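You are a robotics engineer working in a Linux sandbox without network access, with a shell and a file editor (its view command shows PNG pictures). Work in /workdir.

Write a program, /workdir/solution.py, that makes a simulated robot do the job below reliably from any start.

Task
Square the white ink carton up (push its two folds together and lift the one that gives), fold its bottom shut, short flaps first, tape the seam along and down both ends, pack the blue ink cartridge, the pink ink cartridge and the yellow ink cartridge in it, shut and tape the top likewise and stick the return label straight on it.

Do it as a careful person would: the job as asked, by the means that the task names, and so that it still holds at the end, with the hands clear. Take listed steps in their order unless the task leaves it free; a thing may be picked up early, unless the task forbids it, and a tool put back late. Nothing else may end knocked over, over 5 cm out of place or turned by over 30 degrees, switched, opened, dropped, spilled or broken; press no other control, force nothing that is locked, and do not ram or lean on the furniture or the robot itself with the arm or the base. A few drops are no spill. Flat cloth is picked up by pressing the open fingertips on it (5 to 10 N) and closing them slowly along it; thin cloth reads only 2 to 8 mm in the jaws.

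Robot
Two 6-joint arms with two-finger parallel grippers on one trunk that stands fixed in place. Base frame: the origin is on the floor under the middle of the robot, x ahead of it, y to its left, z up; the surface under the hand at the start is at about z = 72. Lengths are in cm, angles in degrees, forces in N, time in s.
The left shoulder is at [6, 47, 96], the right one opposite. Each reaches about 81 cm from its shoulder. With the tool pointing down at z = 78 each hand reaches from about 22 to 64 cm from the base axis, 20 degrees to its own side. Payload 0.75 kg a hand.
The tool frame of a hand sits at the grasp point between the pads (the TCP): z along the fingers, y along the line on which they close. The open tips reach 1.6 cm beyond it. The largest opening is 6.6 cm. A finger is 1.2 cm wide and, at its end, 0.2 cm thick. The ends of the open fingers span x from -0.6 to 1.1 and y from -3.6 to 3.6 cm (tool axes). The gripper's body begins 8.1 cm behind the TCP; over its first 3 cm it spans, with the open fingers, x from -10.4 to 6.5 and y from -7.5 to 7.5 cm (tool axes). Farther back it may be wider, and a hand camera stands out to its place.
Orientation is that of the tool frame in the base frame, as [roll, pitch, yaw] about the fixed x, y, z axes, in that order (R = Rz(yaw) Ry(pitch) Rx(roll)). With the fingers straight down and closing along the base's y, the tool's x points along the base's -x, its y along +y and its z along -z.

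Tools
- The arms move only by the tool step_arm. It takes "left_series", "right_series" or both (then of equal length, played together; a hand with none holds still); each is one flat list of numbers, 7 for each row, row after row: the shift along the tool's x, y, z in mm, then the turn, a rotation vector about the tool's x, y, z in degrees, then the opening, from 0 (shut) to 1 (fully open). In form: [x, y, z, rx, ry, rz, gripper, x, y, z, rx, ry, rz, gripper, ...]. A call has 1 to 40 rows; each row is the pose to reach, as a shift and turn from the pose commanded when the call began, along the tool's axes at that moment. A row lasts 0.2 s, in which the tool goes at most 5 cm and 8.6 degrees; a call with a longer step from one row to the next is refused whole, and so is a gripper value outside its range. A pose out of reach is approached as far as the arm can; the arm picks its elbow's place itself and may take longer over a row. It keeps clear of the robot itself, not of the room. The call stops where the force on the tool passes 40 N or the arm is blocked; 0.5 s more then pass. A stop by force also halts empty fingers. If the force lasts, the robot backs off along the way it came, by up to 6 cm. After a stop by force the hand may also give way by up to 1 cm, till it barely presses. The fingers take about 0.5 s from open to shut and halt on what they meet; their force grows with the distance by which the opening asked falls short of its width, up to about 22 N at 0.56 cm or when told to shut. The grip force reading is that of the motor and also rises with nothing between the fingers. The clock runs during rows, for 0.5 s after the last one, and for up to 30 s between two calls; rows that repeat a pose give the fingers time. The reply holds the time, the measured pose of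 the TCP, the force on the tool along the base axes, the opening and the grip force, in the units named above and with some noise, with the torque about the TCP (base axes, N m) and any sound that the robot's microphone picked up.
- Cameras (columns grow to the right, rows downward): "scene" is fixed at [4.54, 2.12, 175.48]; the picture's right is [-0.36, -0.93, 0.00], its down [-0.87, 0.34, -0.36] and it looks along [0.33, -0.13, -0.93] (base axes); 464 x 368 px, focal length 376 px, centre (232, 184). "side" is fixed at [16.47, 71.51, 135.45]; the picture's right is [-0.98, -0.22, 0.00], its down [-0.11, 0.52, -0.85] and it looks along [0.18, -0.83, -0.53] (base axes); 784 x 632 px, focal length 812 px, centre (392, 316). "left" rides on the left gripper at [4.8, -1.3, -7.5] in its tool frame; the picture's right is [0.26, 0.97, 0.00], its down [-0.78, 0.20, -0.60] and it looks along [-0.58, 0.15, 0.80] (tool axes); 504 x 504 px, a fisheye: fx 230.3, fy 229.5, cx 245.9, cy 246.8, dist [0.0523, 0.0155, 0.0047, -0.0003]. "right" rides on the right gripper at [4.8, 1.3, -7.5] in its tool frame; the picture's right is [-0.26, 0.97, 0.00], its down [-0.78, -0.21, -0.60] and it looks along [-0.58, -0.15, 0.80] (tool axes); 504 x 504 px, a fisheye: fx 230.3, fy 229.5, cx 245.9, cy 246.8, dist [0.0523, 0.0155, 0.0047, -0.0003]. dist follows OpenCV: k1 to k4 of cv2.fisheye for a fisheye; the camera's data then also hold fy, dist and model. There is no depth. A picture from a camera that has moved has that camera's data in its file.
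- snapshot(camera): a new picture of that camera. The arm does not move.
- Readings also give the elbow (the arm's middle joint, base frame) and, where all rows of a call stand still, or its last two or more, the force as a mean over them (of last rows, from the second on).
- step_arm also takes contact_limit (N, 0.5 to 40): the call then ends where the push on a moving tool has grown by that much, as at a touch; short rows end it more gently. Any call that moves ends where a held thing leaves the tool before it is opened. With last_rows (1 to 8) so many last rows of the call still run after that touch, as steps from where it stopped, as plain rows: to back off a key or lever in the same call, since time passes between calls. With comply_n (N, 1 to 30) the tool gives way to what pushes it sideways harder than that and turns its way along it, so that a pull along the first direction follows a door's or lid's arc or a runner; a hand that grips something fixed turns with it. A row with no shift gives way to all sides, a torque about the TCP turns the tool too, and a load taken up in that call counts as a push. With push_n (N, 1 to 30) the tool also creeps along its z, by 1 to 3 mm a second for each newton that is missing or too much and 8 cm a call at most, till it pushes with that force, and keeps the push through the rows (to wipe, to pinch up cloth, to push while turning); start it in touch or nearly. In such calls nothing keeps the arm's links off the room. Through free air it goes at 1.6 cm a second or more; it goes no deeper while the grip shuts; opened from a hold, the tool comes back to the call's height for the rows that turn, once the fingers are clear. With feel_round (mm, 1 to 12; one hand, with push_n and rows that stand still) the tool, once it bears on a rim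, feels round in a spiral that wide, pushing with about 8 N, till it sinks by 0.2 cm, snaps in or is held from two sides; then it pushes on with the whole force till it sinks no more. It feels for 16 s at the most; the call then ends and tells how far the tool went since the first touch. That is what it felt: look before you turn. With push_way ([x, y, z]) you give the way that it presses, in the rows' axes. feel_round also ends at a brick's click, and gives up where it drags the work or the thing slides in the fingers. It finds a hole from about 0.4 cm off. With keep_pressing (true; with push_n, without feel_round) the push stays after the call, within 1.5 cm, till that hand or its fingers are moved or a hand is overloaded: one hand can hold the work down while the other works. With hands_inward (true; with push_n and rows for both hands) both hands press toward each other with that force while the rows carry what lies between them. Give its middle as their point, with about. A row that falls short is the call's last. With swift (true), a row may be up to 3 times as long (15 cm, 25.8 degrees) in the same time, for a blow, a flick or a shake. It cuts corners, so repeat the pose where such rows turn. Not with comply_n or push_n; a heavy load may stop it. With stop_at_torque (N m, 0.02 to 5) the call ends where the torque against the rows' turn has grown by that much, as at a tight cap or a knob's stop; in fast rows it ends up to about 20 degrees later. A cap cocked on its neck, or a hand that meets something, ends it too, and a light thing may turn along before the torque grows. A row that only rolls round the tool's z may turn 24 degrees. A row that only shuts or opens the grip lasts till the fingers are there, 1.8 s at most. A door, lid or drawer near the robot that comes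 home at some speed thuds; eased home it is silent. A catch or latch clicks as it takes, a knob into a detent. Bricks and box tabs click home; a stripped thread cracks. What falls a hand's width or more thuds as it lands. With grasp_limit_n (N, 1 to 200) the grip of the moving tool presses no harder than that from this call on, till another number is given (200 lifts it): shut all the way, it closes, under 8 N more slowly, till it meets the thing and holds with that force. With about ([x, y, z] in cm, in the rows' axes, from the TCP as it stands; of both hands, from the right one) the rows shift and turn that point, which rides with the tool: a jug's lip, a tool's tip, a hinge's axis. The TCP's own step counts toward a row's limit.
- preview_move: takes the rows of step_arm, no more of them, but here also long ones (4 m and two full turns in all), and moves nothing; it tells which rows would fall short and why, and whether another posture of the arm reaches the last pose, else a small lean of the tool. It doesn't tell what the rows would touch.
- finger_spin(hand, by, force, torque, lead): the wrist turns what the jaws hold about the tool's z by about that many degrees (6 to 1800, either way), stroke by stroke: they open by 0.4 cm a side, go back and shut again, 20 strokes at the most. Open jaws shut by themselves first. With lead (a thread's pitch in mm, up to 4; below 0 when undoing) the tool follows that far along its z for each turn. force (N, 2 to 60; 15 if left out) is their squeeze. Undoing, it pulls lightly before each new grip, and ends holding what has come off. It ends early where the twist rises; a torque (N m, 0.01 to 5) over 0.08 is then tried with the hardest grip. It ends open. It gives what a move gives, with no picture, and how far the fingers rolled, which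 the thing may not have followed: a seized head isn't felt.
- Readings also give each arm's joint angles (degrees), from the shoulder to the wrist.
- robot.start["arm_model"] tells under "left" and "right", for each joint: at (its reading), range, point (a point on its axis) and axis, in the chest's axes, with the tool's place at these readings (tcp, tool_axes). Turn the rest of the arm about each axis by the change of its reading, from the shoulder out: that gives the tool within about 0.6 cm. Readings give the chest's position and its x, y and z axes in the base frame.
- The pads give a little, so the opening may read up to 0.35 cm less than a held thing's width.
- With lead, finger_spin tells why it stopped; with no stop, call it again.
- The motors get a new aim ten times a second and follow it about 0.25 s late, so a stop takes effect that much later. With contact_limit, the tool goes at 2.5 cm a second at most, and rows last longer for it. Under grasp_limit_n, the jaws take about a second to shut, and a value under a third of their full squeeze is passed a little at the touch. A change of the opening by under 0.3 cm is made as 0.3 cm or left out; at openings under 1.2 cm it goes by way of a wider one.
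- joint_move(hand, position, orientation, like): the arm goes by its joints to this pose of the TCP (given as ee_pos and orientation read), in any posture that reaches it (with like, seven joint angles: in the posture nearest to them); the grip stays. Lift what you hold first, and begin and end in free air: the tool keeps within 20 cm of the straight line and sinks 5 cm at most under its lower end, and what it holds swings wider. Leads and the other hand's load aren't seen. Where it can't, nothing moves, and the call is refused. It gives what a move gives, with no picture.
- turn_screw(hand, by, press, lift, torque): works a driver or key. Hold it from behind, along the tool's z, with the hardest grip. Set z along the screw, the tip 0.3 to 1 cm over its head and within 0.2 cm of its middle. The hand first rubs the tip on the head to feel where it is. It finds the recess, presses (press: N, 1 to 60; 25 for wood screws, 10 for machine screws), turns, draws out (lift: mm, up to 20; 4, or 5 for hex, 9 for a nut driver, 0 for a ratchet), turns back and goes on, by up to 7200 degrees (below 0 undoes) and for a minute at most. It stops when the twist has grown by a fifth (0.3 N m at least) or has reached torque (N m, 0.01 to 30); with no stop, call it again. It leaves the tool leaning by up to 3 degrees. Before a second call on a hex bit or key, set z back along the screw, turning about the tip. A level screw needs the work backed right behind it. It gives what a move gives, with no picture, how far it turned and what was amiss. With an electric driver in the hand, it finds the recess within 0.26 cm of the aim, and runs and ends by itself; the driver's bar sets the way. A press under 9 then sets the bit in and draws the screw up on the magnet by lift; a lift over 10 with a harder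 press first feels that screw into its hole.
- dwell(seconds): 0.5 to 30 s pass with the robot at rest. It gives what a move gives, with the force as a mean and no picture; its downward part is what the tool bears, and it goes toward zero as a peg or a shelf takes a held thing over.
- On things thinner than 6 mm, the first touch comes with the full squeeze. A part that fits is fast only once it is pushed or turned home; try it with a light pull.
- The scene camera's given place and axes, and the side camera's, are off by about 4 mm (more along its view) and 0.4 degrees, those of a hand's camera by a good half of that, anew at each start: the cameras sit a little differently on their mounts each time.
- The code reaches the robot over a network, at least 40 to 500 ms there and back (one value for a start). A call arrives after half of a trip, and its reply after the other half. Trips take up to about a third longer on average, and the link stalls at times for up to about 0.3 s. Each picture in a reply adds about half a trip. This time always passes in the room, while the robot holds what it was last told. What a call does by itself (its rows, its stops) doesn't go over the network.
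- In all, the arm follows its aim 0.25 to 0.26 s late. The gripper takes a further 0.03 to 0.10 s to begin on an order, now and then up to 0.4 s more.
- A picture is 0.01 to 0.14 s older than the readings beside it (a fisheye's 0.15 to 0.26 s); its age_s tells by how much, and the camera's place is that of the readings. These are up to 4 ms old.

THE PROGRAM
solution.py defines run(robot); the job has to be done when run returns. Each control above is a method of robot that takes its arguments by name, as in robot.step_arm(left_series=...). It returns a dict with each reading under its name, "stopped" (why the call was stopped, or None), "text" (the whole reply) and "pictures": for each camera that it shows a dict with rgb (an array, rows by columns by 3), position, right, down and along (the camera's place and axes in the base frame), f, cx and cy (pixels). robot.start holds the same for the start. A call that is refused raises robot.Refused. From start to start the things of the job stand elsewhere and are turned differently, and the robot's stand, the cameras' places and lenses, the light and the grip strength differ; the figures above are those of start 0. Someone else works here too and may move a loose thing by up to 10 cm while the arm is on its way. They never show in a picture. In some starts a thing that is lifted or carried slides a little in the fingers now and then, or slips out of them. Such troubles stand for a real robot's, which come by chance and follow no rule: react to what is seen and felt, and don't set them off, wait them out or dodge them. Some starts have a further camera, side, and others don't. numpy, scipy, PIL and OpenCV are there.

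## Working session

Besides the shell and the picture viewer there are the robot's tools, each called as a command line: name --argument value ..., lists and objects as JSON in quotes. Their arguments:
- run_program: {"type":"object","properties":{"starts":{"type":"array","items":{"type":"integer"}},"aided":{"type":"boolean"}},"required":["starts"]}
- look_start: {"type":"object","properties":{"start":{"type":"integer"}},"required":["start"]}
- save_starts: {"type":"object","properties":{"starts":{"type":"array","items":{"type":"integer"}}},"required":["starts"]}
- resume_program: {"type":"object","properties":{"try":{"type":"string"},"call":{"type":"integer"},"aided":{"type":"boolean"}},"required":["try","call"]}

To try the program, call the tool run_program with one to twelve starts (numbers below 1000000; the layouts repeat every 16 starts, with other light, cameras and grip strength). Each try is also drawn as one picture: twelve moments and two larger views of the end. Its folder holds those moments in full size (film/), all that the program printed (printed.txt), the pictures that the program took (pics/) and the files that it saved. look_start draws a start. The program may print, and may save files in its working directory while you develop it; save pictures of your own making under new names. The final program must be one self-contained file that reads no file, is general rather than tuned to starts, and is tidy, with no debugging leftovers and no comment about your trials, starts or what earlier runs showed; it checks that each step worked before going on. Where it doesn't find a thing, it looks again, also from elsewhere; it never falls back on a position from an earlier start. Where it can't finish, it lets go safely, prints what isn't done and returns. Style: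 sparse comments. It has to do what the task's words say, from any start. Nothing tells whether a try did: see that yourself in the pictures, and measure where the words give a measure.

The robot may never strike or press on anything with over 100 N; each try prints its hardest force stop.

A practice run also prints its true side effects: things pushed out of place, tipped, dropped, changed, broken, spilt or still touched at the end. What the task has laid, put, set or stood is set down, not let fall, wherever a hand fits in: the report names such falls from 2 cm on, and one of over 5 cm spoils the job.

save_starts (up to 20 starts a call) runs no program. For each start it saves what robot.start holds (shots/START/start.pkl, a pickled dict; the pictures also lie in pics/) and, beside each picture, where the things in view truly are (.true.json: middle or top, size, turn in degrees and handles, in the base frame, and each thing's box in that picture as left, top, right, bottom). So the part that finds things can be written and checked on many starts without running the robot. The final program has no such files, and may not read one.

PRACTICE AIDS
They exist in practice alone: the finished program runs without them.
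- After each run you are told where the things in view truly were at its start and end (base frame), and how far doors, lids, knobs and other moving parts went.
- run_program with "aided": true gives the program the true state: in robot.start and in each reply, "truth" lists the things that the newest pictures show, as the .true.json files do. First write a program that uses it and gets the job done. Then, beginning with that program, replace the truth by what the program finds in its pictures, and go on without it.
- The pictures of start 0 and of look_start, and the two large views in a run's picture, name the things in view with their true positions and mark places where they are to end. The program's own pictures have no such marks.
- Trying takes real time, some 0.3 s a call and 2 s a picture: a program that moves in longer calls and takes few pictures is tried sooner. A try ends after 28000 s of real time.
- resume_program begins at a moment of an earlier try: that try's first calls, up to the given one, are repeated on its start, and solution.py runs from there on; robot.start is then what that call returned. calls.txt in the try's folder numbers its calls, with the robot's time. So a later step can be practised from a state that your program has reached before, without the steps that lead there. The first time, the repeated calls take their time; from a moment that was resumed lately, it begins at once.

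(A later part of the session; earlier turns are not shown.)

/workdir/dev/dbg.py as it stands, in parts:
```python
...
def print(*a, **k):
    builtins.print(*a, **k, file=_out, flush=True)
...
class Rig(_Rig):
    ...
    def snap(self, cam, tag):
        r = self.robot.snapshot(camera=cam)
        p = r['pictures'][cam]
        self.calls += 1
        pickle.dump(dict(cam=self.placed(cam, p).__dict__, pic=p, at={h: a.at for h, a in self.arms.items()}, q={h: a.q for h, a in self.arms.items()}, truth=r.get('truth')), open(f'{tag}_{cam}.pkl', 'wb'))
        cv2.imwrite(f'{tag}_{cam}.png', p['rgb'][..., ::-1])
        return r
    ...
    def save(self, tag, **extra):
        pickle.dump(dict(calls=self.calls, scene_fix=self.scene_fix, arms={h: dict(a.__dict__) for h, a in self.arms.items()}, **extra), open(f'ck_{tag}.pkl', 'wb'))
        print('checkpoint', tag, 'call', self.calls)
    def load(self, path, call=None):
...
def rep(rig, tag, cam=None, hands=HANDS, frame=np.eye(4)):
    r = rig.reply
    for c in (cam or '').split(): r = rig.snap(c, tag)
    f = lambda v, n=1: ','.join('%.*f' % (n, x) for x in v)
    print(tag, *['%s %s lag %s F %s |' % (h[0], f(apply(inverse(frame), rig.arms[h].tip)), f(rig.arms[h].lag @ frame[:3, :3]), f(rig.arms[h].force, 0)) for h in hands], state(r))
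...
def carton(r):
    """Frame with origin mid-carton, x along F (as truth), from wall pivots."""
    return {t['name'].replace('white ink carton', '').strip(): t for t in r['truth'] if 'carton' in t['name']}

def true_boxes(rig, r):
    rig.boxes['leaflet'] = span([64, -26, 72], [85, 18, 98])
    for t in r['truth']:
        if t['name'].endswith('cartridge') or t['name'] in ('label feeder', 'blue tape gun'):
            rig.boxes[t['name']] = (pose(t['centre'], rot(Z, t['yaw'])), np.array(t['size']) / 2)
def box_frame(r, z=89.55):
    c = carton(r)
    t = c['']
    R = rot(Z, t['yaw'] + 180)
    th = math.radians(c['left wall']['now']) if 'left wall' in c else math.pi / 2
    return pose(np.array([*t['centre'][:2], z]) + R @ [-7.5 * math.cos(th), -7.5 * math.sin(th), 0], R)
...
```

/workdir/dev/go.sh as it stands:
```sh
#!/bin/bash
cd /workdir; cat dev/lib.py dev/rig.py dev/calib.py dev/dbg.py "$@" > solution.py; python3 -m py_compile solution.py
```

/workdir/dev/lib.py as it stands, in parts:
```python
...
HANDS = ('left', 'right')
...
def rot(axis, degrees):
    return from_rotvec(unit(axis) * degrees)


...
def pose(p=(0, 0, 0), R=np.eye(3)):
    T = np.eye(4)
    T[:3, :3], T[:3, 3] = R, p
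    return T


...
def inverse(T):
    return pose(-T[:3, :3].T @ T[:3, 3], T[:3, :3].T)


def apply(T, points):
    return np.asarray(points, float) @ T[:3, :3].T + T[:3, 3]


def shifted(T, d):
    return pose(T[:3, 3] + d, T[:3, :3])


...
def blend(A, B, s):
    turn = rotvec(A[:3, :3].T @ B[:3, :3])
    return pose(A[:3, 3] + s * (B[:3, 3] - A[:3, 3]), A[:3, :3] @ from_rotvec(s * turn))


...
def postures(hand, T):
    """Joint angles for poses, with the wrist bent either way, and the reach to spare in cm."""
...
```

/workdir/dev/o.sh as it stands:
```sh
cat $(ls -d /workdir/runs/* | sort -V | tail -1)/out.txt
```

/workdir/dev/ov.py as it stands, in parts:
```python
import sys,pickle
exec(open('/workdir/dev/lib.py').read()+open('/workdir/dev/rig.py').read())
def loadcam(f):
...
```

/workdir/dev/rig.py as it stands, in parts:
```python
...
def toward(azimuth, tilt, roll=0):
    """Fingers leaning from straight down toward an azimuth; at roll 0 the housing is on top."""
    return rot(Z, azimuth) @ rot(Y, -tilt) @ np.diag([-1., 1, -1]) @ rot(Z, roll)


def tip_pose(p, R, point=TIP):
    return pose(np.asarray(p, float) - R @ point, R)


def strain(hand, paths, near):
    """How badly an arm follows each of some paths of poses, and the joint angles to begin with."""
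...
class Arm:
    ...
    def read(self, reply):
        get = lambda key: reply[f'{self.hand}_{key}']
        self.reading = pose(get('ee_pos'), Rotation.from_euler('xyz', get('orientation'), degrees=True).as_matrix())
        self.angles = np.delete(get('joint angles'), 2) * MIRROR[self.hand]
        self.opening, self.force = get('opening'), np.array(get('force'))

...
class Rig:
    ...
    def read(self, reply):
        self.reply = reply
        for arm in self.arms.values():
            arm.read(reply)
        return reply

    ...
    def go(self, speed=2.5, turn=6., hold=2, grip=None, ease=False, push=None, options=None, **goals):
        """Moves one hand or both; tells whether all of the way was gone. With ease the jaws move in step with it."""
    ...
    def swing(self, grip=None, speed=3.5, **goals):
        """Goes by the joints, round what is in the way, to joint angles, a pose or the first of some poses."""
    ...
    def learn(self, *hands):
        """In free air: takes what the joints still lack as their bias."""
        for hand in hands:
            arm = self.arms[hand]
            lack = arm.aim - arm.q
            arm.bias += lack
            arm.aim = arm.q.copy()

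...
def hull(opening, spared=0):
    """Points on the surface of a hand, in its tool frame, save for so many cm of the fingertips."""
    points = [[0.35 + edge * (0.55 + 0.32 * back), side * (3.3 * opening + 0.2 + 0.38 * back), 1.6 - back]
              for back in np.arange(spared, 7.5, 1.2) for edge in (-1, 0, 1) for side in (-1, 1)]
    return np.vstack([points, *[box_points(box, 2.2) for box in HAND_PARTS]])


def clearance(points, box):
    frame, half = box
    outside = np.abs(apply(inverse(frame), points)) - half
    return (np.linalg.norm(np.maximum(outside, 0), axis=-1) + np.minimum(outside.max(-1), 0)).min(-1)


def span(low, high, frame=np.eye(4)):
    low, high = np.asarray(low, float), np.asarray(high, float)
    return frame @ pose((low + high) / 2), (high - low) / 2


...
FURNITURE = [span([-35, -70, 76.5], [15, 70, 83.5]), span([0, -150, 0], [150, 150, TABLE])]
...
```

View /workdir/v/a.png

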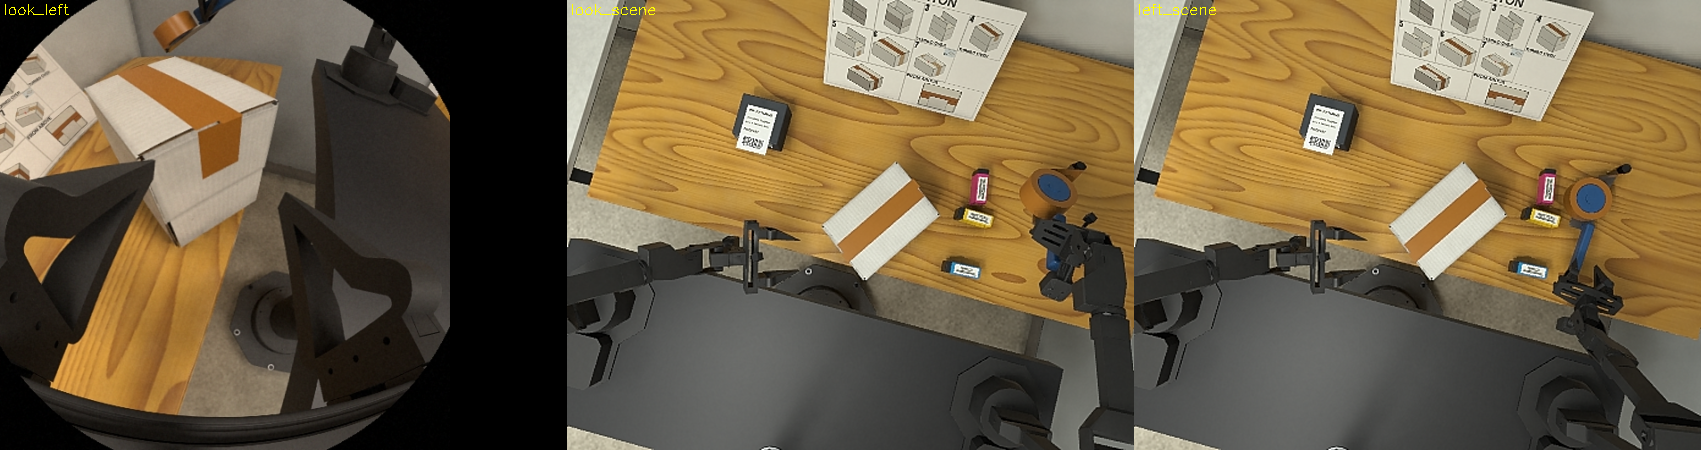

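```bash
cd /workdir; cat > /tmp/s8.py <<'E'
exec(open('/workdir/dev/lib.py').read()+open('/workdir/dev/rig.py').read())
np.set_printoptions(precision=0,suppress=True,linewidth=200)
import itertools
W={'left':np.eye(4),'right':pose(R=rot(Z,180))}
boxes=FURNITURE+[span([20,-40,72],[68,-27,77.3]),span([38,19,72],[75,36,80]),span([63,-26,72],[85,18,98])]
def path(h,A,M,B,way,roll,t0,t1,tm,t2):
    out=[]
    H=lambda C,tau:C@W[h]@tip_pose([11.3,0,0],toward(180,90-tau,roll))
    for s in np.linspace(0,1,5): out.append(H(blend(A,M,s),t0+(t1-t0)*s))
    for s in np.linspace(0,1,13)[1:]:
        out.append(H(M@pose(R=rot(X,way*180*s)),(t1*(1-s)-t2*s)+tm*way*math.sin(math.pi*s)))
    for s in np.linspace(0,1,4)[1:]: out.append(H(blend(M,B,s)@pose(R=rot(X,180)),-t2))
    return np.array(out)
A=pose([40,-6,83.2],rot(Z,147))
res=[]
for mx,my,mpsi,mz in itertools.product((34,38,42),(-3,1),(85,100,115),(88,92)):
  M=pose([mx,my,mz],rot(Z,mpsi)); B=pose([mx,my,78.9],rot(Z,mpsi))
  for way in (1,-1):
    tot=[]
    for h in HANDS:
        opts=list(itertools.product((0,180),(60,68),(20,35),(-30,-15,0,15,30),(30,45)))
        P=np.array([path(h,A,M,B,way,*o) for o in opts])
        c,q=strain(h,P,np.zeros(6))
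        Q=postures(h,P)[0]
        k=np.argsort(c)[:12]
        pts=hull(1)@P[k][...,:3,:3].swapaxes(-1,-2)+P[k][...,None,:3,3]
        room=np.min([clearance(pts,b) for b in boxes],0).min(-1)
        cc=c[k]+np.maximum(0,2-room)
        tot.append((round(cc.min(),2),opts[k[cc.argmin()]],round(room[cc.argmin()],1)))
    res.append((tot[0][0]+tot[1][0],(mx,my,mpsi,mz),way,tot))
for r in sorted(res)[:14]: print(str(r).replace('np.float64',''))
E
time python3 /tmp/s8.py
```

```text
((3.06), (34, 1, 100, 92), 1, [((1.34), (0, 68, 35, 15, 45), (1.9)), ((1.72), (0, 68, 20, 0, 45), (1.6))])
((3.39), (38, -3, 100, 92), 1, [((1.12), (0, 68, 35, 15, 45), (2.2)), ((2.27), (0, 68, 20, 0, 45), (1.1))])
((3.48), (34, -3, 100, 92), 1, [((1.21), (0, 68, 35, 30, 45), (3.3)), ((2.27), (0, 68, 20, 0, 45), (1.1))])
((3.5300000000000002), (38, 1, 100, 92), 1, [((1.81), (0, 68, 35, 15, 45), (1.4)), ((1.72), (0, 68, 20, 0, 45), (1.6))])
((3.74), (38, 1, 115, 92), 1, [((2.4), (0, 68, 35, 30, 30), (2.0)), ((1.34), (0, 68, 20, 0, 45), (2.8))])
((3.83), (34, 1, 100, 88), 1, [((2.11), (0, 68, 35, 0, 45), (1.9)), ((1.72), (0, 68, 20, 0, 45), (1.6))])
((4.32), (38, 1, 100, 88), 1, [((2.6), (0, 68, 35, 0, 45), (1.1)), ((1.72), (0, 68, 20, 0, 45), (1.6))])
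((4.39), (42, 1, 115, 92), 1, [((2.82), (0, 68, 35, 30, 45), (1.4)), ((1.57), (0, 68, 35, -30, 45), (1.8))])
((4.5), (34, -3, 100, 88), 1, [((2.23), (0, 68, 35, 0, 45), (3.0)), ((2.27), (0, 68, 20, 0, 45), (1.1))])
((4.95), (42, -3, 115, 88), -1, [((1.46), (0, 60, 20, -15, 45), (2.0)), ((3.49), (0, 68, 35, -30, 45), (1.1))])
((4.96), (38, -3, 100, 88), 1, [((2.69), (0, 68, 35, 0, 45), (1.1)), ((2.27), (0, 68, 20, 0, 45), (1.1))])
((4.96), (42, 1, 115, 88), -1, [((2.12), (0, 60, 20, -15, 45), (1.4)), ((2.84), (0, 68, 35, -30, 45), (1.7))])
((5.04), (42, 1, 115, 92), -1, [((2.22), (0, 60, 20, -15, 45), (1.4)), ((2.82), (0, 68, 35, -30, 45), (1.7))])
((5.17), (38, -3, 115, 92), 1, [((2.9), (0, 68, 35, 30, 30), (2.0)), ((2.27), (0, 68, 20, 0, 45), (1.1))])
real	0m26.918s
user	0m25.839s
sys	0m0.618s
```

```bash
cd /workdir; cat >> dev/dbg.py <<'E'
def true_C(r):
    """Carton frame, upside down: origin mid-walls."""
    return box_frame(r, carton(r)['']['centre'][2])
E
cat > dev/e35.py <<'E'
def run(robot):
    rig = Rig(robot)
    rig.load('053_start11/ck_taped.pkl')
    r = rig.snap('scene', 's0')
    true_boxes(rig, r)
    C = box_frame(r, 84.5)
    D = pose([37, -1, 84.5], rot(Z, 97))
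    rig.boxes['carton'] = span([-11.5, -8, -13], [11.5, 8, 6], C)
    W = {'left': np.eye(4), 'right': pose(R=rot(Z, 180))}
    hands = lambda C, out, tilt=25: {h: C @ W[h] @ tip_pose([11.7 + out, 0, 0], toward(180, tilt)) for h in HANDS}
    def R(t, w):
        rep(rig, t, 'scene', frame=w)
        r = rig.snap('scene', 'x'); c = carton(r)
        print('    ', {k: apply(inverse(w), c[k]['centre']) for k in ('', 'left wall', 'back wall') if k in c})
    way = [blend(C, D, s) for s in np.linspace(0, 1, 4)]
    rig.swing(**{h: [shifted(hands(C, 3)[h], 8 * Z), hands(C, 3)[h]] + [hands(w, 0)[h] for w in way] for h in HANDS}, grip={'left': 1, 'right': 1})
    rig.go(**hands(C, 2))
    rig.learn(*HANDS)
    rig.go(**hands(C, -1), speed=.8)
    R('clamp', C)
    up = lambda C: shifted(C, 3 * Z)
    rig.go(**hands(up(C), -1), speed=.8)
    R('up', up(C))
    rig.read(robot.dwell(seconds=5))
    R('dwell', up(C))
    for k, w in enumerate(way[1:]):
        rig.go(**hands(up(w), -1), speed=1.2, turn=3, hold=1)
        R('c%d' % k, up(w))
    rig.go(**hands(D, -1), speed=.8)
    R('down', D)
    rig.go(**hands(D, 3))
    rig.save('mid')
E
dev/go.sh dev/e35.py
```

```text
(no output)
```

resume_program --try "053_start11" --call 307 --aided true

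```text
start 11: the program ran to its end; ended at 600 s after 25 calls; force stops 0; side effects: none; picture: runs/054_start11/film.png
truly, at the start (base frame, cm): blue ink cartridge middle [34.3, -34.0, 74.6], turned 3.0 degrees; white ink carton inside top [43.3, 0.0, 79.8], turned -90.0 degrees; pink ink cartridge middle [56.4, -33.7, 74.6], turned -82.0 degrees; yellow ink cartridge middle [47.7, -34.0, 74.6], turned 2.0 degrees; return label middle [55.3, 25.5, 79.5], turned -90.0 degrees; white ink carton left bottom flap middle [39.3, 3.5, 72.8], turned to 0.0 degrees (shut 90.0, open 0.0); white ink carton front bottom flap middle [38.9, 0.0, 72.2], turned to 0.0 degrees (shut 90.0, open 0.0); white ink carton left wall middle [47.8, 3.5, 72.8], turned to 2.0 degrees (shut 90.0, open 0.0); white ink carton right bottom flap middle [39.3, -18.5, 72.4], turned to -0.0 degrees (shut 90.0, open 0.0); white ink carton back bottom flap middle [38.9, -15.0, 73.1], turned to 0.0 degrees (shut 90.0, open 0.0); white ink carton left top flap middle [56.3, 3.5, 72.8], turned to 0.0 degrees (shut 90.0, open 0.0); white ink carton right wall middle [47.8, -18.5, 72.4], turned to 2.0 degrees (shut 90.0, open 0.0); white ink carton back wall middle [47.8, -15.0, 73.1], turned to 178.0 degrees (shut 90.0, open 0.0); white ink carton front top flap middle [56.7, 0.0, 72.2], turned to 0.0 degrees (shut 90.0, open 0.0); blue tape gun middle [51.2, -47.3, 74.9], turned -2.0 degrees; label feeder middle [57.9, 25.5, 75.7], turned -90.0 degrees
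truly, at the end (base frame, cm): white ink carton middle [22.9, -3.2, 84.0], turned -79.0 degrees; blue ink cartridge middle [34.3, -34.0, 74.6], turned 3.0 degrees; white ink carton inside top [30.2, -1.7, 88.8], turned -79.0 degrees; pink ink cartridge middle [56.4, -33.7, 74.6], turned -82.0 degrees; yellow ink cartridge middle [48.2, -34.0, 74.6], turned -1.0 degrees; return label middle [55.3, 25.5, 79.5], turned -90.0 degrees; white ink carton right wall middle [32.7, -12.9, 84.5], turned to 87.5 degrees (shut 90.0, open 0.0); white ink carton left wall middle [28.3, 9.0, 84.3], turned to 87.5 degrees (shut 90.0, open 0.0); white ink carton right bottom flap middle [31.9, -9.2, 89.0], turned to 92.1 degrees (shut 90.0, open 0.0); white ink carton left bottom flap middle [28.7, 5.2, 89.0], turned to 90.0 degrees (shut 90.0, open 0.0); white ink carton right top flap middle [33.1, -12.9, 76.0], turned to 0.4 degrees (shut 90.0, open 0.0); white ink carton back wall middle [38.1, -0.8, 84.7], turned to 92.5 degrees (shut 90.0, open 0.0); white ink carton back bottom flap middle [34.1, -1.5, 89.6], turned to 90.3 degrees (shut 90.0, open 0.0); white ink carton front bottom flap middle [26.4, -2.4, 89.3], turned to 90.2 degrees (shut 90.0, open 0.0); white ink carton back top flap middle [38.4, -0.8, 75.9], turned to 1.0 degrees (shut 90.0, open 0.0); white ink carton front top flap middle [23.3, -3.2, 75.2], turned to 0.4 degrees (shut 90.0, open 0.0)
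truly, parts that move: white ink carton left bottom flap turns from 90 (shut) to 0 (open) degrees: 0 at the start, 0 to 90.3 on the way, 90 at the end; white ink carton front bottom flap turns from 90 (shut) to 0 (open) degrees: 0 at the start, 0 to 90.3 on the way, 90.2 at the end; white ink carton left wall turns from 90 (shut) to 0 (open) degrees: 2 at the start, 2 to 87.5 on the way, 87.5 at the end; white ink carton right bottom flap turns from 90 (shut) to 0 (open) degrees: -0 at the start, -0 to 92.2 on the way, 92.1 at the end; white ink carton back bottom flap turns from 90 (shut) to 0 (open) degrees: 0 at the start, 0 to 90.4 on the way, 90.3 at the end; white ink carton left top flap turns from 90 (shut) to 0 (open) degrees: 0 at the start, -0.6 to 0.1 on the way, 0.1 at the end; white ink carton right wall turns from 90 (shut) to 0 (open) degrees: 2 at the start, 2 to 87.5 on the way, 87.5 at the end; white ink carton back wall turns from 90 (shut) to 0 (open) degrees: 178 at the start, 92.5 to 178 on the way, 92.5 at the end
```

```bash
cd /workdir; dev/o.sh
```

```text
clamp l 11.6,0.7,-0.5 lag -0.9,-0.7,0.5 F -7,2,0 | r -12.3,0.4,0.4 lag 1.6,-0.4,-0.4 F 9,-5,-0 |  C=[35.9, -16.4, 84.6]/-32/90 bb=90 fb=90 lb=90 lt=-1 LW=88 rb=92
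     {'': array([-0.14,  7.3 ,  0.1 ]), 'left wall': array([11.05,  0.01,  0.1 ]), 'back wall': array([-0.25, -8.1 ,  0.1 ])}
up l 11.6,0.7,-0.8 lag -0.9,-0.7,0.8 F -6,-1,0 | r -12.3,0.4,0.4 lag 1.6,-0.4,-0.4 F 1,-7,-2 |  C=[35.9, -16.4, 84.6]/-32/90 bb=90 fb=90 lb=90 lt=-1 LW=88 rb=92
     {'': array([-0.14,  7.3 , -2.9 ]), 'left wall': array([10.96, -0.05, -2.9 ]), 'back wall': array([-0.25, -8.1 , -2.9 ])}
dwell l 11.6,0.7,-0.7 lag -0.9,-0.7,0.7 F -5,2,-1 | r -12.3,0.4,0.4 lag 1.6,-0.4,-0.4 F 11,-3,0 |  C=[35.9, -16.4, 84.6]/-32/90 bb=90 fb=90 lb=90 lt=-1 LW=88 rb=92
     {'': array([-0.14,  7.3 , -2.9 ]), 'left wall': array([10.96, -0.05, -2.9 ]), 'back wall': array([-0.25, -8.1 , -2.9 ])}
c0 l 11.2,0.3,-0.8 lag -0.5,-0.3,0.8 F -3,1,1 | r -12.7,-0.0,0.2 lag 2.0,0.0,-0.2 F 11,-3,-0 |  C=[30.3, -15.3, 84.7]/-46/90 bb=90 bt=1 fb=90 lb=90 lt=-1 LW=88 rb=92
     {'': array([-0.76, 11.81, -2.8 ]), 'left wall': array([10.62,  4.85, -2.9 ]), 'back wall': array([-0.32, -3.49, -2.8 ])}
c1 l 11.3,-0.0,-0.7 lag -0.6,0.0,0.7 F -4,8,-2 | r -12.6,-0.5,0.2 lag 1.9,0.5,-0.2 F 5,-9,1 |  C=[25.1, -10.7, 84.5]/-62/88 bb=90 bt=1 fb=90 lb=90 lt=-1 LW=88 rb=92
     {'': array([-0.98, 14.42, -3.  ]), 'left wall': array([10.43,  7.54, -3.2 ]), 'back wall': array([-0.42, -0.96, -2.5 ])}
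c2 l 11.6,-0.0,-0.7 lag -0.9,0.0,0.7 F -3,12,-2 | r -12.2,-0.9,-0.0 lag 1.5,0.9,0.0 F 6,-9,1 |  C=[22.9, -3.4, 84.0]/-78/87 bb=90 bt=1 fb=90 lb=90 LW=88 rb=92
     {'': array([-0.66, 14.29, -3.5 ]), 'left wall': array([10.8 ,  7.54, -3.2 ]), 'back wall': array([-0.02, -1.  , -2.7 ])}
down l 11.5,-0.3,-0.4 lag -0.8,0.3,0.4 F 1,9,0 | r -12.3,-0.8,0.0 lag 1.6,0.8,-0.0 F 2,-12,-1 |  C=[23.0, -3.4, 84.1]/-79/87 bb=90 bt=1 fb=90 lb=90 LW=88 rb=92
     {'': array([-0.58, 14.18, -0.5 ]), 'left wall': array([10.78,  7.34, -0.2 ]), 'back wall': array([-0.13, -1.09,  0.2 ])}
checkpoint mid call 332
```

```bash
cd /workdir; ls; ls dev; wc -l dev/*.py; cat dev/lib.py
```

```text
__pycache__
dev
pics
runs
shots
solution.py
start0
v
a1.py
a2.py
a3.py
a4.py
a5.py
a6.py
a7.py
a8.py
a9.py
base0.py
calib.py
crop.py
dbg.py
e1.py
e10.py
e11.py
e12.py
e13.py
e14.py
e15.py
e16.py
e17.py
e18.py
e19.py
e2.py
e20.py
e21.py
e22.py
e23.py
e24.py
e25.py
e26.py
e27.py
e28.py
e29.py
e3.py
e30.py
e31.py
e32.py
e33.py
e34.py
e35.py
e3b.py
e4.py
e5.py
e6.py
e7.py
e8.py
e9.py
go.sh
ik.py
last.sh
lib.py
o.sh
ov.py
rig.py
rig0.py
sheet.py
view.py
    15 dev/a1.py
    15 dev/a2.py
    19 dev/a3.py
    18 dev/a4.py
    23 dev/a5.py
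    22 dev/a6.py
    63 dev/a7.py
    34 dev/a8.py
    26 dev/a9.py
    23 dev/base0.py
   121 dev/calib.py
     8 dev/crop.py
   148 dev/dbg.py
    18 dev/e1.py
    23 dev/e10.py
     5 dev/e11.py
    20 dev/e12.py
    24 dev/e13.py
    22 dev/e14.py
    23 dev/e15.py
    30 dev/e16.py
     8 dev/e17.py
    25 dev/e18.py
    63 dev/e19.py
    21 dev/e2.py
    27 dev/e20.py
    21 dev/e21.py
    24 dev/e22.py
    25 dev/e23.py
    23 dev/e24.py
    42 dev/e25.py
    46 dev/e26.py
    34 dev/e27.py
    41 dev/e28.py
    23 dev/e29.py
    21 dev/e3.py
    22 dev/e30.py
    39 dev/e31.py
    67 dev/e32.py
    66 dev/e33.py
    35 dev/e34.py
    32 dev/e35.py
    12 dev/e3b.py
    13 dev/e4.py
    18 dev/e5.py
    16 dev/e6.py
    17 dev/e7.py
    32 dev/e8.py
    16 dev/e9.py
     7 dev/ik.py
   151 dev/lib.py
    21 dev/ov.py
   292 dev/rig.py
   159 dev/rig0.py
    15 dev/sheet.py
    19 dev/view.py
  2193 total
import math
import re

import cv2
import numpy as np
from scipy.optimize import least_squares
from scipy.spatial.transform import Rotation

HANDS = ('left', 'right')
X, Y, Z = np.eye(3)
TABLE = 72.
TIP = np.array([0.35, 0, 1.6])


def unit(v):
    v = np.asarray(v, float)
    return v / np.linalg.norm(v)


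def from_rotvec(v):
    return cv2.Rodrigues(np.radians(np.asarray(v, float)))[0]


def rot(axis, degrees):
    return from_rotvec(unit(axis) * degrees)


def rotvec(R):
    return Rotation.from_matrix(R).as_rotvec(degrees=True)


def pose(p=(0, 0, 0), R=np.eye(3)):
    T = np.eye(4)
    T[:3, :3], T[:3, 3] = R, p
    return T


def nudge(x):
    return pose(x[:3], from_rotvec(x[3:6]))


def inverse(T):
    return pose(-T[:3, :3].T @ T[:3, 3], T[:3, :3].T)


def apply(T, points):
    return np.asarray(points, float) @ T[:3, :3].T + T[:3, 3]


def shifted(T, d):
    return pose(T[:3, 3] + d, T[:3, :3])


def aim(z, x):
    """Tool axes with the fingers along z and the tool's x as near to x as can be."""
    z = unit(z)
    x = unit(np.asarray(x, float) - z * np.dot(x, z))
    return np.column_stack([x, np.cross(z, x), z])


def blend(A, B, s):
    turn = rotvec(A[:3, :3].T @ B[:3, :3])
    return pose(A[:3, 3] + s * (B[:3, 3] - A[:3, 3]), A[:3, :3] @ from_rotvec(s * turn))


def gap(A, B):
    cos = ((A[:3, :3] * B[:3, :3]).sum() - 1) / 2
    return np.linalg.norm(A[:3, 3] - B[:3, 3]), math.degrees(math.acos(min(1, max(-1, cos))))


def wrap(degrees, period=360):
    return (degrees + period / 2) % period - period / 2


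UPPER, FORE, HAND, CRANK = 30.59, 30.0, 19.97, 11.23
LIMITS = np.array([[-175, 175], [-104, 70], [2, 178], [-175, 175], [-105, 126], [-175, 175]], float)
TOOL_AT_ZERO = np.array([[0, 0, 1], [0, 1, 0], [-1, 0, 0]], float)
SHOULDER = {'left': np.array([6., 47, 96]), 'right': np.array([6., -47, 96])}
MIRROR = {'left': np.array([-1, 1, 1, -1, 1, -1]), 'right': np.ones(6)}


def chain(hand, q):
    """The tool's pose, and each joint's point and axis."""
    R0 = rot(Z, q[0])
    s = SHOULDER[hand]
    elbow = s + R0 @ rot(Y, q[1] + CRANK) @ Z * UPPER
    R2 = R0 @ rot(Y, q[1] + q[2] - 90)
    wrist = elbow + R2 @ X * FORE
    R3 = R2 @ rot(X, q[3])
    R5 = R3 @ rot(Y, q[4]) @ rot(X, q[5])
    points = np.array([s, s, elbow, wrist, wrist, wrist])
    axes = np.array([Z, R0 @ Y, R0 @ Y, R2 @ X, R3 @ Y, R5 @ X])
    return pose(wrist + R5 @ X * HAND, R5 @ TOOL_AT_ZERO), points, axes


def postures(hand, T):
    """Joint angles for poses, with the wrist bent either way, and the reach to spare in cm."""
    w = T[..., :3, 3] - HAND * T[..., :3, 2] - SHOULDER[hand]
    waist, d = np.arctan2(w[..., 1], w[..., 0]), np.linalg.norm(w, axis=-1)
    rise, spare = np.arcsin(w[..., 2] / d), UPPER + FORE - d
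    corner = lambda a, b: np.arccos(np.clip((a * a + d * d - b * b) / (2 * a * d), -1, 1))
    shoulder = math.pi / 2 - rise - corner(UPPER, FORE) - math.radians(CRANK)
    slope = corner(FORE, UPPER) - rise
    fore = Rotation.from_euler('ZY', np.column_stack([waist.ravel(), slope.ravel()])).as_matrix()
    M = fore.reshape(*d.shape, 3, 3).swapaxes(-1, -2) @ T[..., :3, :3] @ TOOL_AT_ZERO.T
    q = np.degrees(np.stack([waist, shoulder, slope + math.pi / 2 - shoulder, np.arctan2(M[..., 1, 0], -M[..., 2, 0]),
                             np.arccos(np.clip(M[..., 0, 0], -1, 1)), np.arctan2(M[..., 0, 1], M[..., 0, 2])], -1))
    return np.stack([q, wrap(q * [1, 1, 1, 1, -1, 1] + [0, 0, 0, 180, 0, 180])]), spare


def solve_joints(hand, T, near):
    return min(near + wrap(postures(hand, T)[0] - near), key=lambda q: np.abs(q - near).sum())


class Camera:
    def __init__(self, picture):
        self.rgb = picture.get('rgb')
        axes = np.column_stack([picture['right'], picture['down'], picture['along']])
        self.T = pose(picture['position'], Rotation.from_matrix(axes).as_matrix())
        self.focal = np.array([picture['f'], picture.get('fy', picture['f'])])
        self.centre = np.array([picture['cx'], picture['cy']])
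        self.dist = np.array(picture['dist']) if picture.get('model') == 'fisheye' else None

    def bent(self, angle):
        return angle * (1 + sum(k * angle**(2 * i + 2) for i, k in enumerate(self.dist)))

    def project(self, points):
        p = apply(inverse(self.T), points)
        if self.dist is None:
            return p[..., :2] / p[..., 2:] * self.focal + self.centre
        r = np.maximum(np.linalg.norm(p[..., :2], axis=-1, keepdims=True), 1e-9)
        return p[..., :2] / r * self.bent(np.arctan2(r, p[..., 2:])) * self.focal + self.centre

    def rays(self, pixels):
        u = (np.asarray(pixels, float) - self.centre) / self.focal
        r = np.maximum(np.linalg.norm(u, axis=-1, keepdims=True), 1e-9)
        if self.dist is None:
            angle = np.arctan(r)
        else:
            table = np.linspace(0, 1.7, 400)
            angle = np.interp(r, self.bent(table), table)
        return np.concatenate([u / r * np.sin(angle), np.cos(angle)], -1) @ self.T[:3, :3].T

    def on_plane(self, pixels, point, normal=Z):
        d = self.rays(pixels)
        o = self.T[:3, 3]
        return o + d * (np.dot(np.asarray(point) - o, normal) / (d @ normal))[..., None]

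    def sample(self, points, image=None):
        uv = self.project(points).astype(np.float32)
        return cv2.remap(self.rgb if image is None else image, uv[..., 0], uv[..., 1], cv2.INTER_LINEAR)
```

```bash
cd /workdir; cat dev/rig.py
```

```text
SOFTNESS = np.array([0.33, 0.29, 0.16, 0.8, 0.5, 3])


def toward(azimuth, tilt, roll=0):
    """Fingers leaning from straight down toward an azimuth; at roll 0 the housing is on top."""
    return rot(Z, azimuth) @ rot(Y, -tilt) @ np.diag([-1., 1, -1]) @ rot(Z, roll)


def tip_pose(p, R, point=TIP):
    return pose(np.asarray(p, float) - R @ point, R)


def strain(hand, paths, near):
    """How badly an arm follows each of some paths of poses, and the joint angles to begin with."""
    Q, spare = postures(hand, paths)
    cost = (overrun(Q, 8) + 0.1 * overrun(Q, 30)).sum(-1).max(-1) / 3 + np.maximum(0, 25 - np.abs(Q[..., 4])).max(-1) / 15
    cost += (3 * np.maximum(0, 1.5 - spare) + 0.1 * np.maximum(0, 5 - spare)).max(-1)
    cost += 20 * (np.abs(np.diff(Q, axis=-2)) > 150).any((-1, -2)) + np.abs(Q[..., 0, :] - near).sum(-1) / 1000
    side = cost.argmin(0)
    return cost.min(0), np.where(side[..., None], Q[1, ..., 0, :], Q[0, ..., 0, :])


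def best_joints(hand, path, near):
    """Joint angles for the first of some poses, in the posture that serves them all."""
    path = path if isinstance(path, list) else [path]
    return strain(hand, np.array([blend(A, B, s) for A, B in zip(path, path[1:]) for s in (0, 0.25, 0.5, 0.75)] + path[-1:]), near)[1]


def choose(arm, paths, boxes, opening=0, dislike=0, margin=1.5, skin=None):
    """Which of some paths of poses suits the arm best and leaves the hand most room, and what that one costs."""
    paths = np.asarray(paths)
    cost = strain(arm.hand, paths, arm.aim)[0] + dislike
    skin = hull(opening, 4) if skin is None else skin
    best, least = 0, math.inf
    for batch in np.array_split(np.argsort(cost), math.ceil(len(cost) / 40)):
        if cost[batch[0]] >= least:
            break
        points = skin @ paths[batch, :, :3, :3].swapaxes(-1, -2) + paths[batch, :, None, :3, 3]
        room = np.min([clearance(points, box) for box in boxes], 0).min(-1)
        total = cost[batch] + np.maximum(0, margin - room) + 3 * np.maximum(0, 0.4 - room)
        if total.min() < least:
            best, least = batch[total.argmin()], total.min()
    return best, least


def overrun(q, margin=0):
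    return np.maximum(0, np.maximum(LIMITS[:, 0] + margin - q, q - LIMITS[:, 1] + margin))


class Arm:
    def __init__(self, hand):
        self.hand = hand
        self.offset, self.bias = np.zeros(6), np.zeros(6)
        self.mount = np.eye(4)
        self.grip = 1.
        self.point, self.push = TIP, np.zeros(3)
        self.load_at, self.load = TIP, 0.
        self.cargo = np.zeros((0, 3))

    def read(self, reply):
        get = lambda key: reply[f'{self.hand}_{key}']
        self.reading = pose(get('ee_pos'), Rotation.from_euler('xyz', get('orientation'), degrees=True).as_matrix())
        self.angles = np.delete(get('joint angles'), 2) * MIRROR[self.hand]
        self.opening, self.force = get('opening'), np.array(get('force'))

    def restart(self):
        self.sent, self.aim, self.push = self.reading.copy(), self.q, np.zeros(3)

    @property
    def q(self):
        return self.angles + self.offset

    @property
    def at(self):
        return chain(self.hand, self.q)[0] @ inverse(chain(self.hand, self.angles)[0]) @ self.reading

    @property
    def goal(self):
        return chain(self.hand, self.aim)[0]

    @property
    def tip(self):
        return apply(self.at, TIP)

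    @property
    def lag(self):
        return apply(self.goal, TIP) - self.tip

    def command(self, q, sense, push):
        """The pose to ask for, so that the joints get to q against friction, droop, load and push."""
        T, points, axes = chain(self.hand, q)
        moments = np.cross(apply(T, self.point) - points, push) + np.cross(apply(T, self.load_at) - points, self.load * Z)
        give = SOFTNESS * (moments * axes).sum(1) / 100
        lever = np.linalg.norm((apply(T, [0, 0, -8]) - SHOULDER[self.hand])[:2]) / 30
        friction = np.array([0.15, 0.15 + 0.55 * lever, 0.39, 0.18, 0.25, 0.18])
        droop = np.array([-0.1, 0.85 - 0.8 * lever, -0.1, 0, 0, 0])
        return chain(self.hand, q - self.offset + self.bias + droop + give + sense * friction)[0]


class Rig:
    def __init__(self, robot):
        self.robot = robot
        self.arms = {hand: Arm(hand) for hand in HANDS}
        self.left, self.right = self.arms.values()
        self.scene_fix = np.eye(4)
        self.boxes = {}
        self.read(robot.start)
        for arm in self.arms.values():
            arm.restart()

    def read(self, reply):
        self.reply = reply
        for arm in self.arms.values():
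            arm.read(reply)
        return reply

    def plan(self, goals, speed, turn):
        """Joint rows through lists of goals: poses are reached in a line, joint angles by the joints."""
        rows = [{hand: self.arms[hand].aim for hand in goals}]
        for k in range(max(map(len, goals.values()))):
            first = rows[-1]
            ends = {hand: path[min(k, len(path) - 1)] for hand, path in goals.items()}
            starts = {hand: chain(hand, q)[0] for hand, q in first.items()}
            done, stride = 0., 1.
            while done < 1 - 1e-9:
                stride = min(stride * 1.5, 1 - done)
                for _ in range(12):
                    row, load = {}, 0
                    for hand, end in ends.items():
                        last, s = rows[-1][hand], done + stride
                        if end.ndim == 1:
                            row[hand] = first[hand] + s * (end - first[hand])
                        else:
                            row[hand] = solve_joints(hand, blend(starts[hand], end, s), last)
                        shift, angle = gap(chain(hand, last)[0], chain(hand, row[hand])[0])
                        load = max(load, shift / speed, angle / turn, np.abs(row[hand] - last).max() / 13)
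                    if load <= 1:
                        break
                    stride *= max(0.3, 0.97 / load)
                done += stride
                rows.append(row)
        return rows

    def go(self, speed=2.5, turn=6., hold=2, grip=None, ease=False, push=None, options=None, **goals):
        """Moves one hand or both; tells whether all of the way was gone. With ease the jaws move in step with it."""
        rows = self.plan({hand: g if isinstance(g, list) else [g] for hand, g in goals.items()}, speed, turn)
        arms, moving = [self.arms[hand] for hand in goals], len(rows) - 1
        changes = [np.asarray((push or {}).get(arm.hand, arm.push), float) - arm.push for arm in arms]
        ramp = max(1, math.ceil(np.linalg.norm(changes, axis=1).max() / 4))
        rows += [rows[-1]] * (max(0, ramp - moving) + max(1, 2 * hold))
        senses = np.zeros((len(arms), 6))
        steps = [[(arm.sent, arm.aim, arm.push, arm.grip) for arm in arms]]
        for k, (last, row) in enumerate(zip(rows, rows[1:]), 1):
            senses = np.clip(senses + [(row[hand] - last[hand]) / 0.12 for hand in goals], -1, 1) * (k < len(rows) - 1)
            before, step = steps[-1], []
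            for arm, sense, change in zip(arms, senses, changes):
                force = arm.push + change * min(1, k / ramp)
                opening = np.interp(k if ease else moving, [0, moving], [arm.grip, (grip or {}).get(arm.hand, arm.grip)])
                step.append((arm.command(row[arm.hand], sense, force), row[arm.hand], force, opening))
            parts = math.ceil(np.max([np.divide(gap(a[0], b[0]), [4.8, 8.4]) for a, b in zip(before, step)]))
            steps += [[(blend(a[0], b[0], i / parts), *b[1:]) for a, b in zip(before, step)] for i in range(1, parts)] + [step]
        return all(self.play(arms, steps[i:i + 40], options or {}) for i in range(1, len(steps), 40))

    def play(self, arms, steps, options):
        series = {}
        for arm, column in zip(arms, zip(*steps)):
            moves = [(inverse(arm.sent) @ T, opening) for T, _, _, opening in column]
            series[arm.hand + '_series'] = [round(float(v), 4) for D, opening in moves for v in (*D[:3, 3] * 10, *rotvec(D[:3, :3]), opening)]
        reply = self.read(self.robot.step_arm(**series, **options))
        short = re.search(r'out of reach.*?row (\d+)', reply['text'])
        for arm, reached in zip(arms, steps[int(short[1]) - 1 if short else -1]):
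            arm.sent, arm.aim, arm.push, arm.grip = reached
            if reply['stopped']:
                arm.restart()
            elif np.abs(arm.q - arm.aim).max() > 25:
                arm.aim = solve_joints(arm.hand, arm.goal, arm.q)
        return not (reply['stopped'] or short)

    def swing(self, grip=None, speed=3.5, **goals):
        """Goes by the joints, round what is in the way, to joint angles, a pose or the first of some poses."""
        ends = {hand: g if np.shape(g) == (6,) else best_joints(hand, g, self.arms[hand].aim) for hand, g in goals.items()}
        paths = {}
        for hand, end in ends.items():
            other = self.arms[HANDS[hand == 'left']]
            boxes = [*FURNITURE, *self.boxes.values()]
            for q in (other.aim, ends.get(other.hand, other.aim)):
                boxes += [(chain(other.hand, q)[0] @ frame, half) for frame, half in HAND_BOXES]
            paths[hand] = route(self.arms[hand], end, boxes)
        if max(map(len, paths.values())) == 1:
            return self.go(grip=grip, speed=speed, turn=7.5, **paths)
        return self.go(grip=grip, speed=speed, turn=7.5, **{hand: path if len(path) > 1 else list(np.linspace(self.arms[hand].aim, path[0], 4)[1:])
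                                                            for hand, path in paths.items()})

    def jaws(self, wait=3, options=None, **openings):
        return self.go(hold=wait, grip=openings, options=options, **{hand: self.arms[hand].aim for hand in openings})

    def learn(self, *hands):
        """In free air: takes what the joints still lack as their bias."""
        for hand in hands:
            arm = self.arms[hand]
            lack = arm.aim - arm.q
            arm.bias += lack
            arm.aim = arm.q.copy()

    def picture(self, camera):
        return self.placed(camera, self.robot.snapshot(camera=camera)['pictures'][camera])

    def placed(self, name, picture):
        camera = Camera(picture)
        camera.name = name
        if name in HANDS:
            arm = self.arms[name]
            camera.angles = arm.angles
            camera.in_hand = inverse(chain(name, arm.angles)[0]) @ camera.T
            camera.T = chain(name, arm.q)[0] @ arm.mount @ camera.in_hand
        else:
            camera.T = camera.T @ self.scene_fix
        return camera


def hull(opening, spared=0):
    """Points on the surface of a hand, in its tool frame, save for so many cm of the fingertips."""
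    points = [[0.35 + edge * (0.55 + 0.32 * back), side * (3.3 * opening + 0.2 + 0.38 * back), 1.6 - back]
              for back in np.arange(spared, 7.5, 1.2) for edge in (-1, 0, 1) for side in (-1, 1)]
    return np.vstack([points, *[box_points(box, 2.2) for box in HAND_PARTS]])


def clearance(points, box):
    frame, half = box
    outside = np.abs(apply(inverse(frame), points)) - half
    return (np.linalg.norm(np.maximum(outside, 0), axis=-1) + np.minimum(outside.max(-1), 0)).min(-1)


def span(low, high, frame=np.eye(4)):
    low, high = np.asarray(low, float), np.asarray(high, float)
    return frame @ pose((low + high) / 2), (high - low) / 2


def box_points(box, step=4):
    frame, half = box
    grid = np.meshgrid(*[np.linspace(-h, h, 1 + math.ceil(2 * h / step)) for h in half])
    points = np.stack(grid, -1).reshape(-1, 3)
    return apply(frame, points[(np.abs(points) > half - 1e-6).any(1)])


FURNITURE = [span([-35, -70, 76.5], [15, 70, 83.5]), span([0, -150, 0], [150, 150, TABLE])]
HAND_PARTS = [span([-2.7, -7.6, -10.2], [2, 7.6, -7.4]), span([-11, -2.2, -13.5], [-4, 2.2, -9]), span([4.3, -2.2, -10], [6.5, 2.2, -7]),
              span([-2, -2, -22], [2, 2, -12])]
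HAND_BOXES = [span([-2, -4, -7], [2.5, 4, 1.6]), span([-11, -7.5, -14], [6.5, 7.5, -7]), span([-3, -3, -25], [3, 3, -14])]


def bodies(hand, Q, points):
    """Where points of a hand, and its forearm, are at many sets of joint angles."""
    Q = np.atleast_2d(Q)
    turned = lambda axes, *angles: Rotation.from_euler(axes, np.column_stack(angles), degrees=True).as_matrix()
    elbow = SHOULDER[hand] + turned('ZY', Q[:, 0], Q[:, 1] + CRANK)[..., 2] * UPPER
    fore = turned('ZY', Q[:, 0], Q[:, 1] + Q[:, 2] - 90)
    tool = fore @ turned('XYX', *Q[:, 3:].T) @ TOOL_AT_ZERO
    tcp = elbow + fore[..., 0] * FORE + tool[..., 2] * HAND
    sleeve = np.array([[x, y, z] for x in (12, 18, 24, 30) for y in (-2.5, 2.5) for z in (-2.5, 2.5)])
    return np.concatenate([points @ tool.transpose(0, 2, 1) + tcp[:, None], sleeve @ fore.transpose(0, 2, 1) + elbow[:, None]], 1)


def route(arm, end, boxes, margin=2.5):
    """Joint angles by way of which an arm gets to others with the most room."""
    start, points = arm.aim, np.vstack([hull(arm.grip)[::2], arm.cargo])
    room = lambda P: np.array([clearance(P, box) for box in boxes])
    rims = bodies(arm.hand, [start, end], points)
    at_rims = room(rims)

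    def lack(path):
        Q = np.vstack([np.linspace(a, b, 2 + int(np.abs(b - a).max() / 5)) for a, b in zip([start, *path], path)])
        P = bodies(arm.hand, Q, points)
        away = np.linalg.norm(P[:, None] - rims, axis=-1).max(-1)
        needed = np.minimum(margin, (at_rims[:, None] - 0.3 + 0.1 * away).min(-1))
        return (needed - room(P)).max()

    random = np.random.default_rng(0)
    best, least = [end], lack([end])
    for reach in (8, 16, 28, 45):
        vias = start + (end - start) * random.uniform([0, 0.5], [0.5, 1], (50, 2))[..., None]
        vias += reach * (random.normal(size=(50, 2, 6)) * [0.5, 0.4, 0.5, 0.3, 0.6, 0.3] + [0, -0.8, 0, 0, 0, 0])
        paths = [[*np.clip(via, LIMITS[:, 0] + 8, LIMITS[:, 1] - 8), end] for via in vias]
        for path in sorted(paths, key=lambda path: np.abs(np.diff([start, *path], axis=0)).max(1).sum()):
            if least <= 0:
                return best
            if (found := lack(path)) < least:
                best, least = path, found
    print('  !! no route', arm.hand, least)
    return best
```

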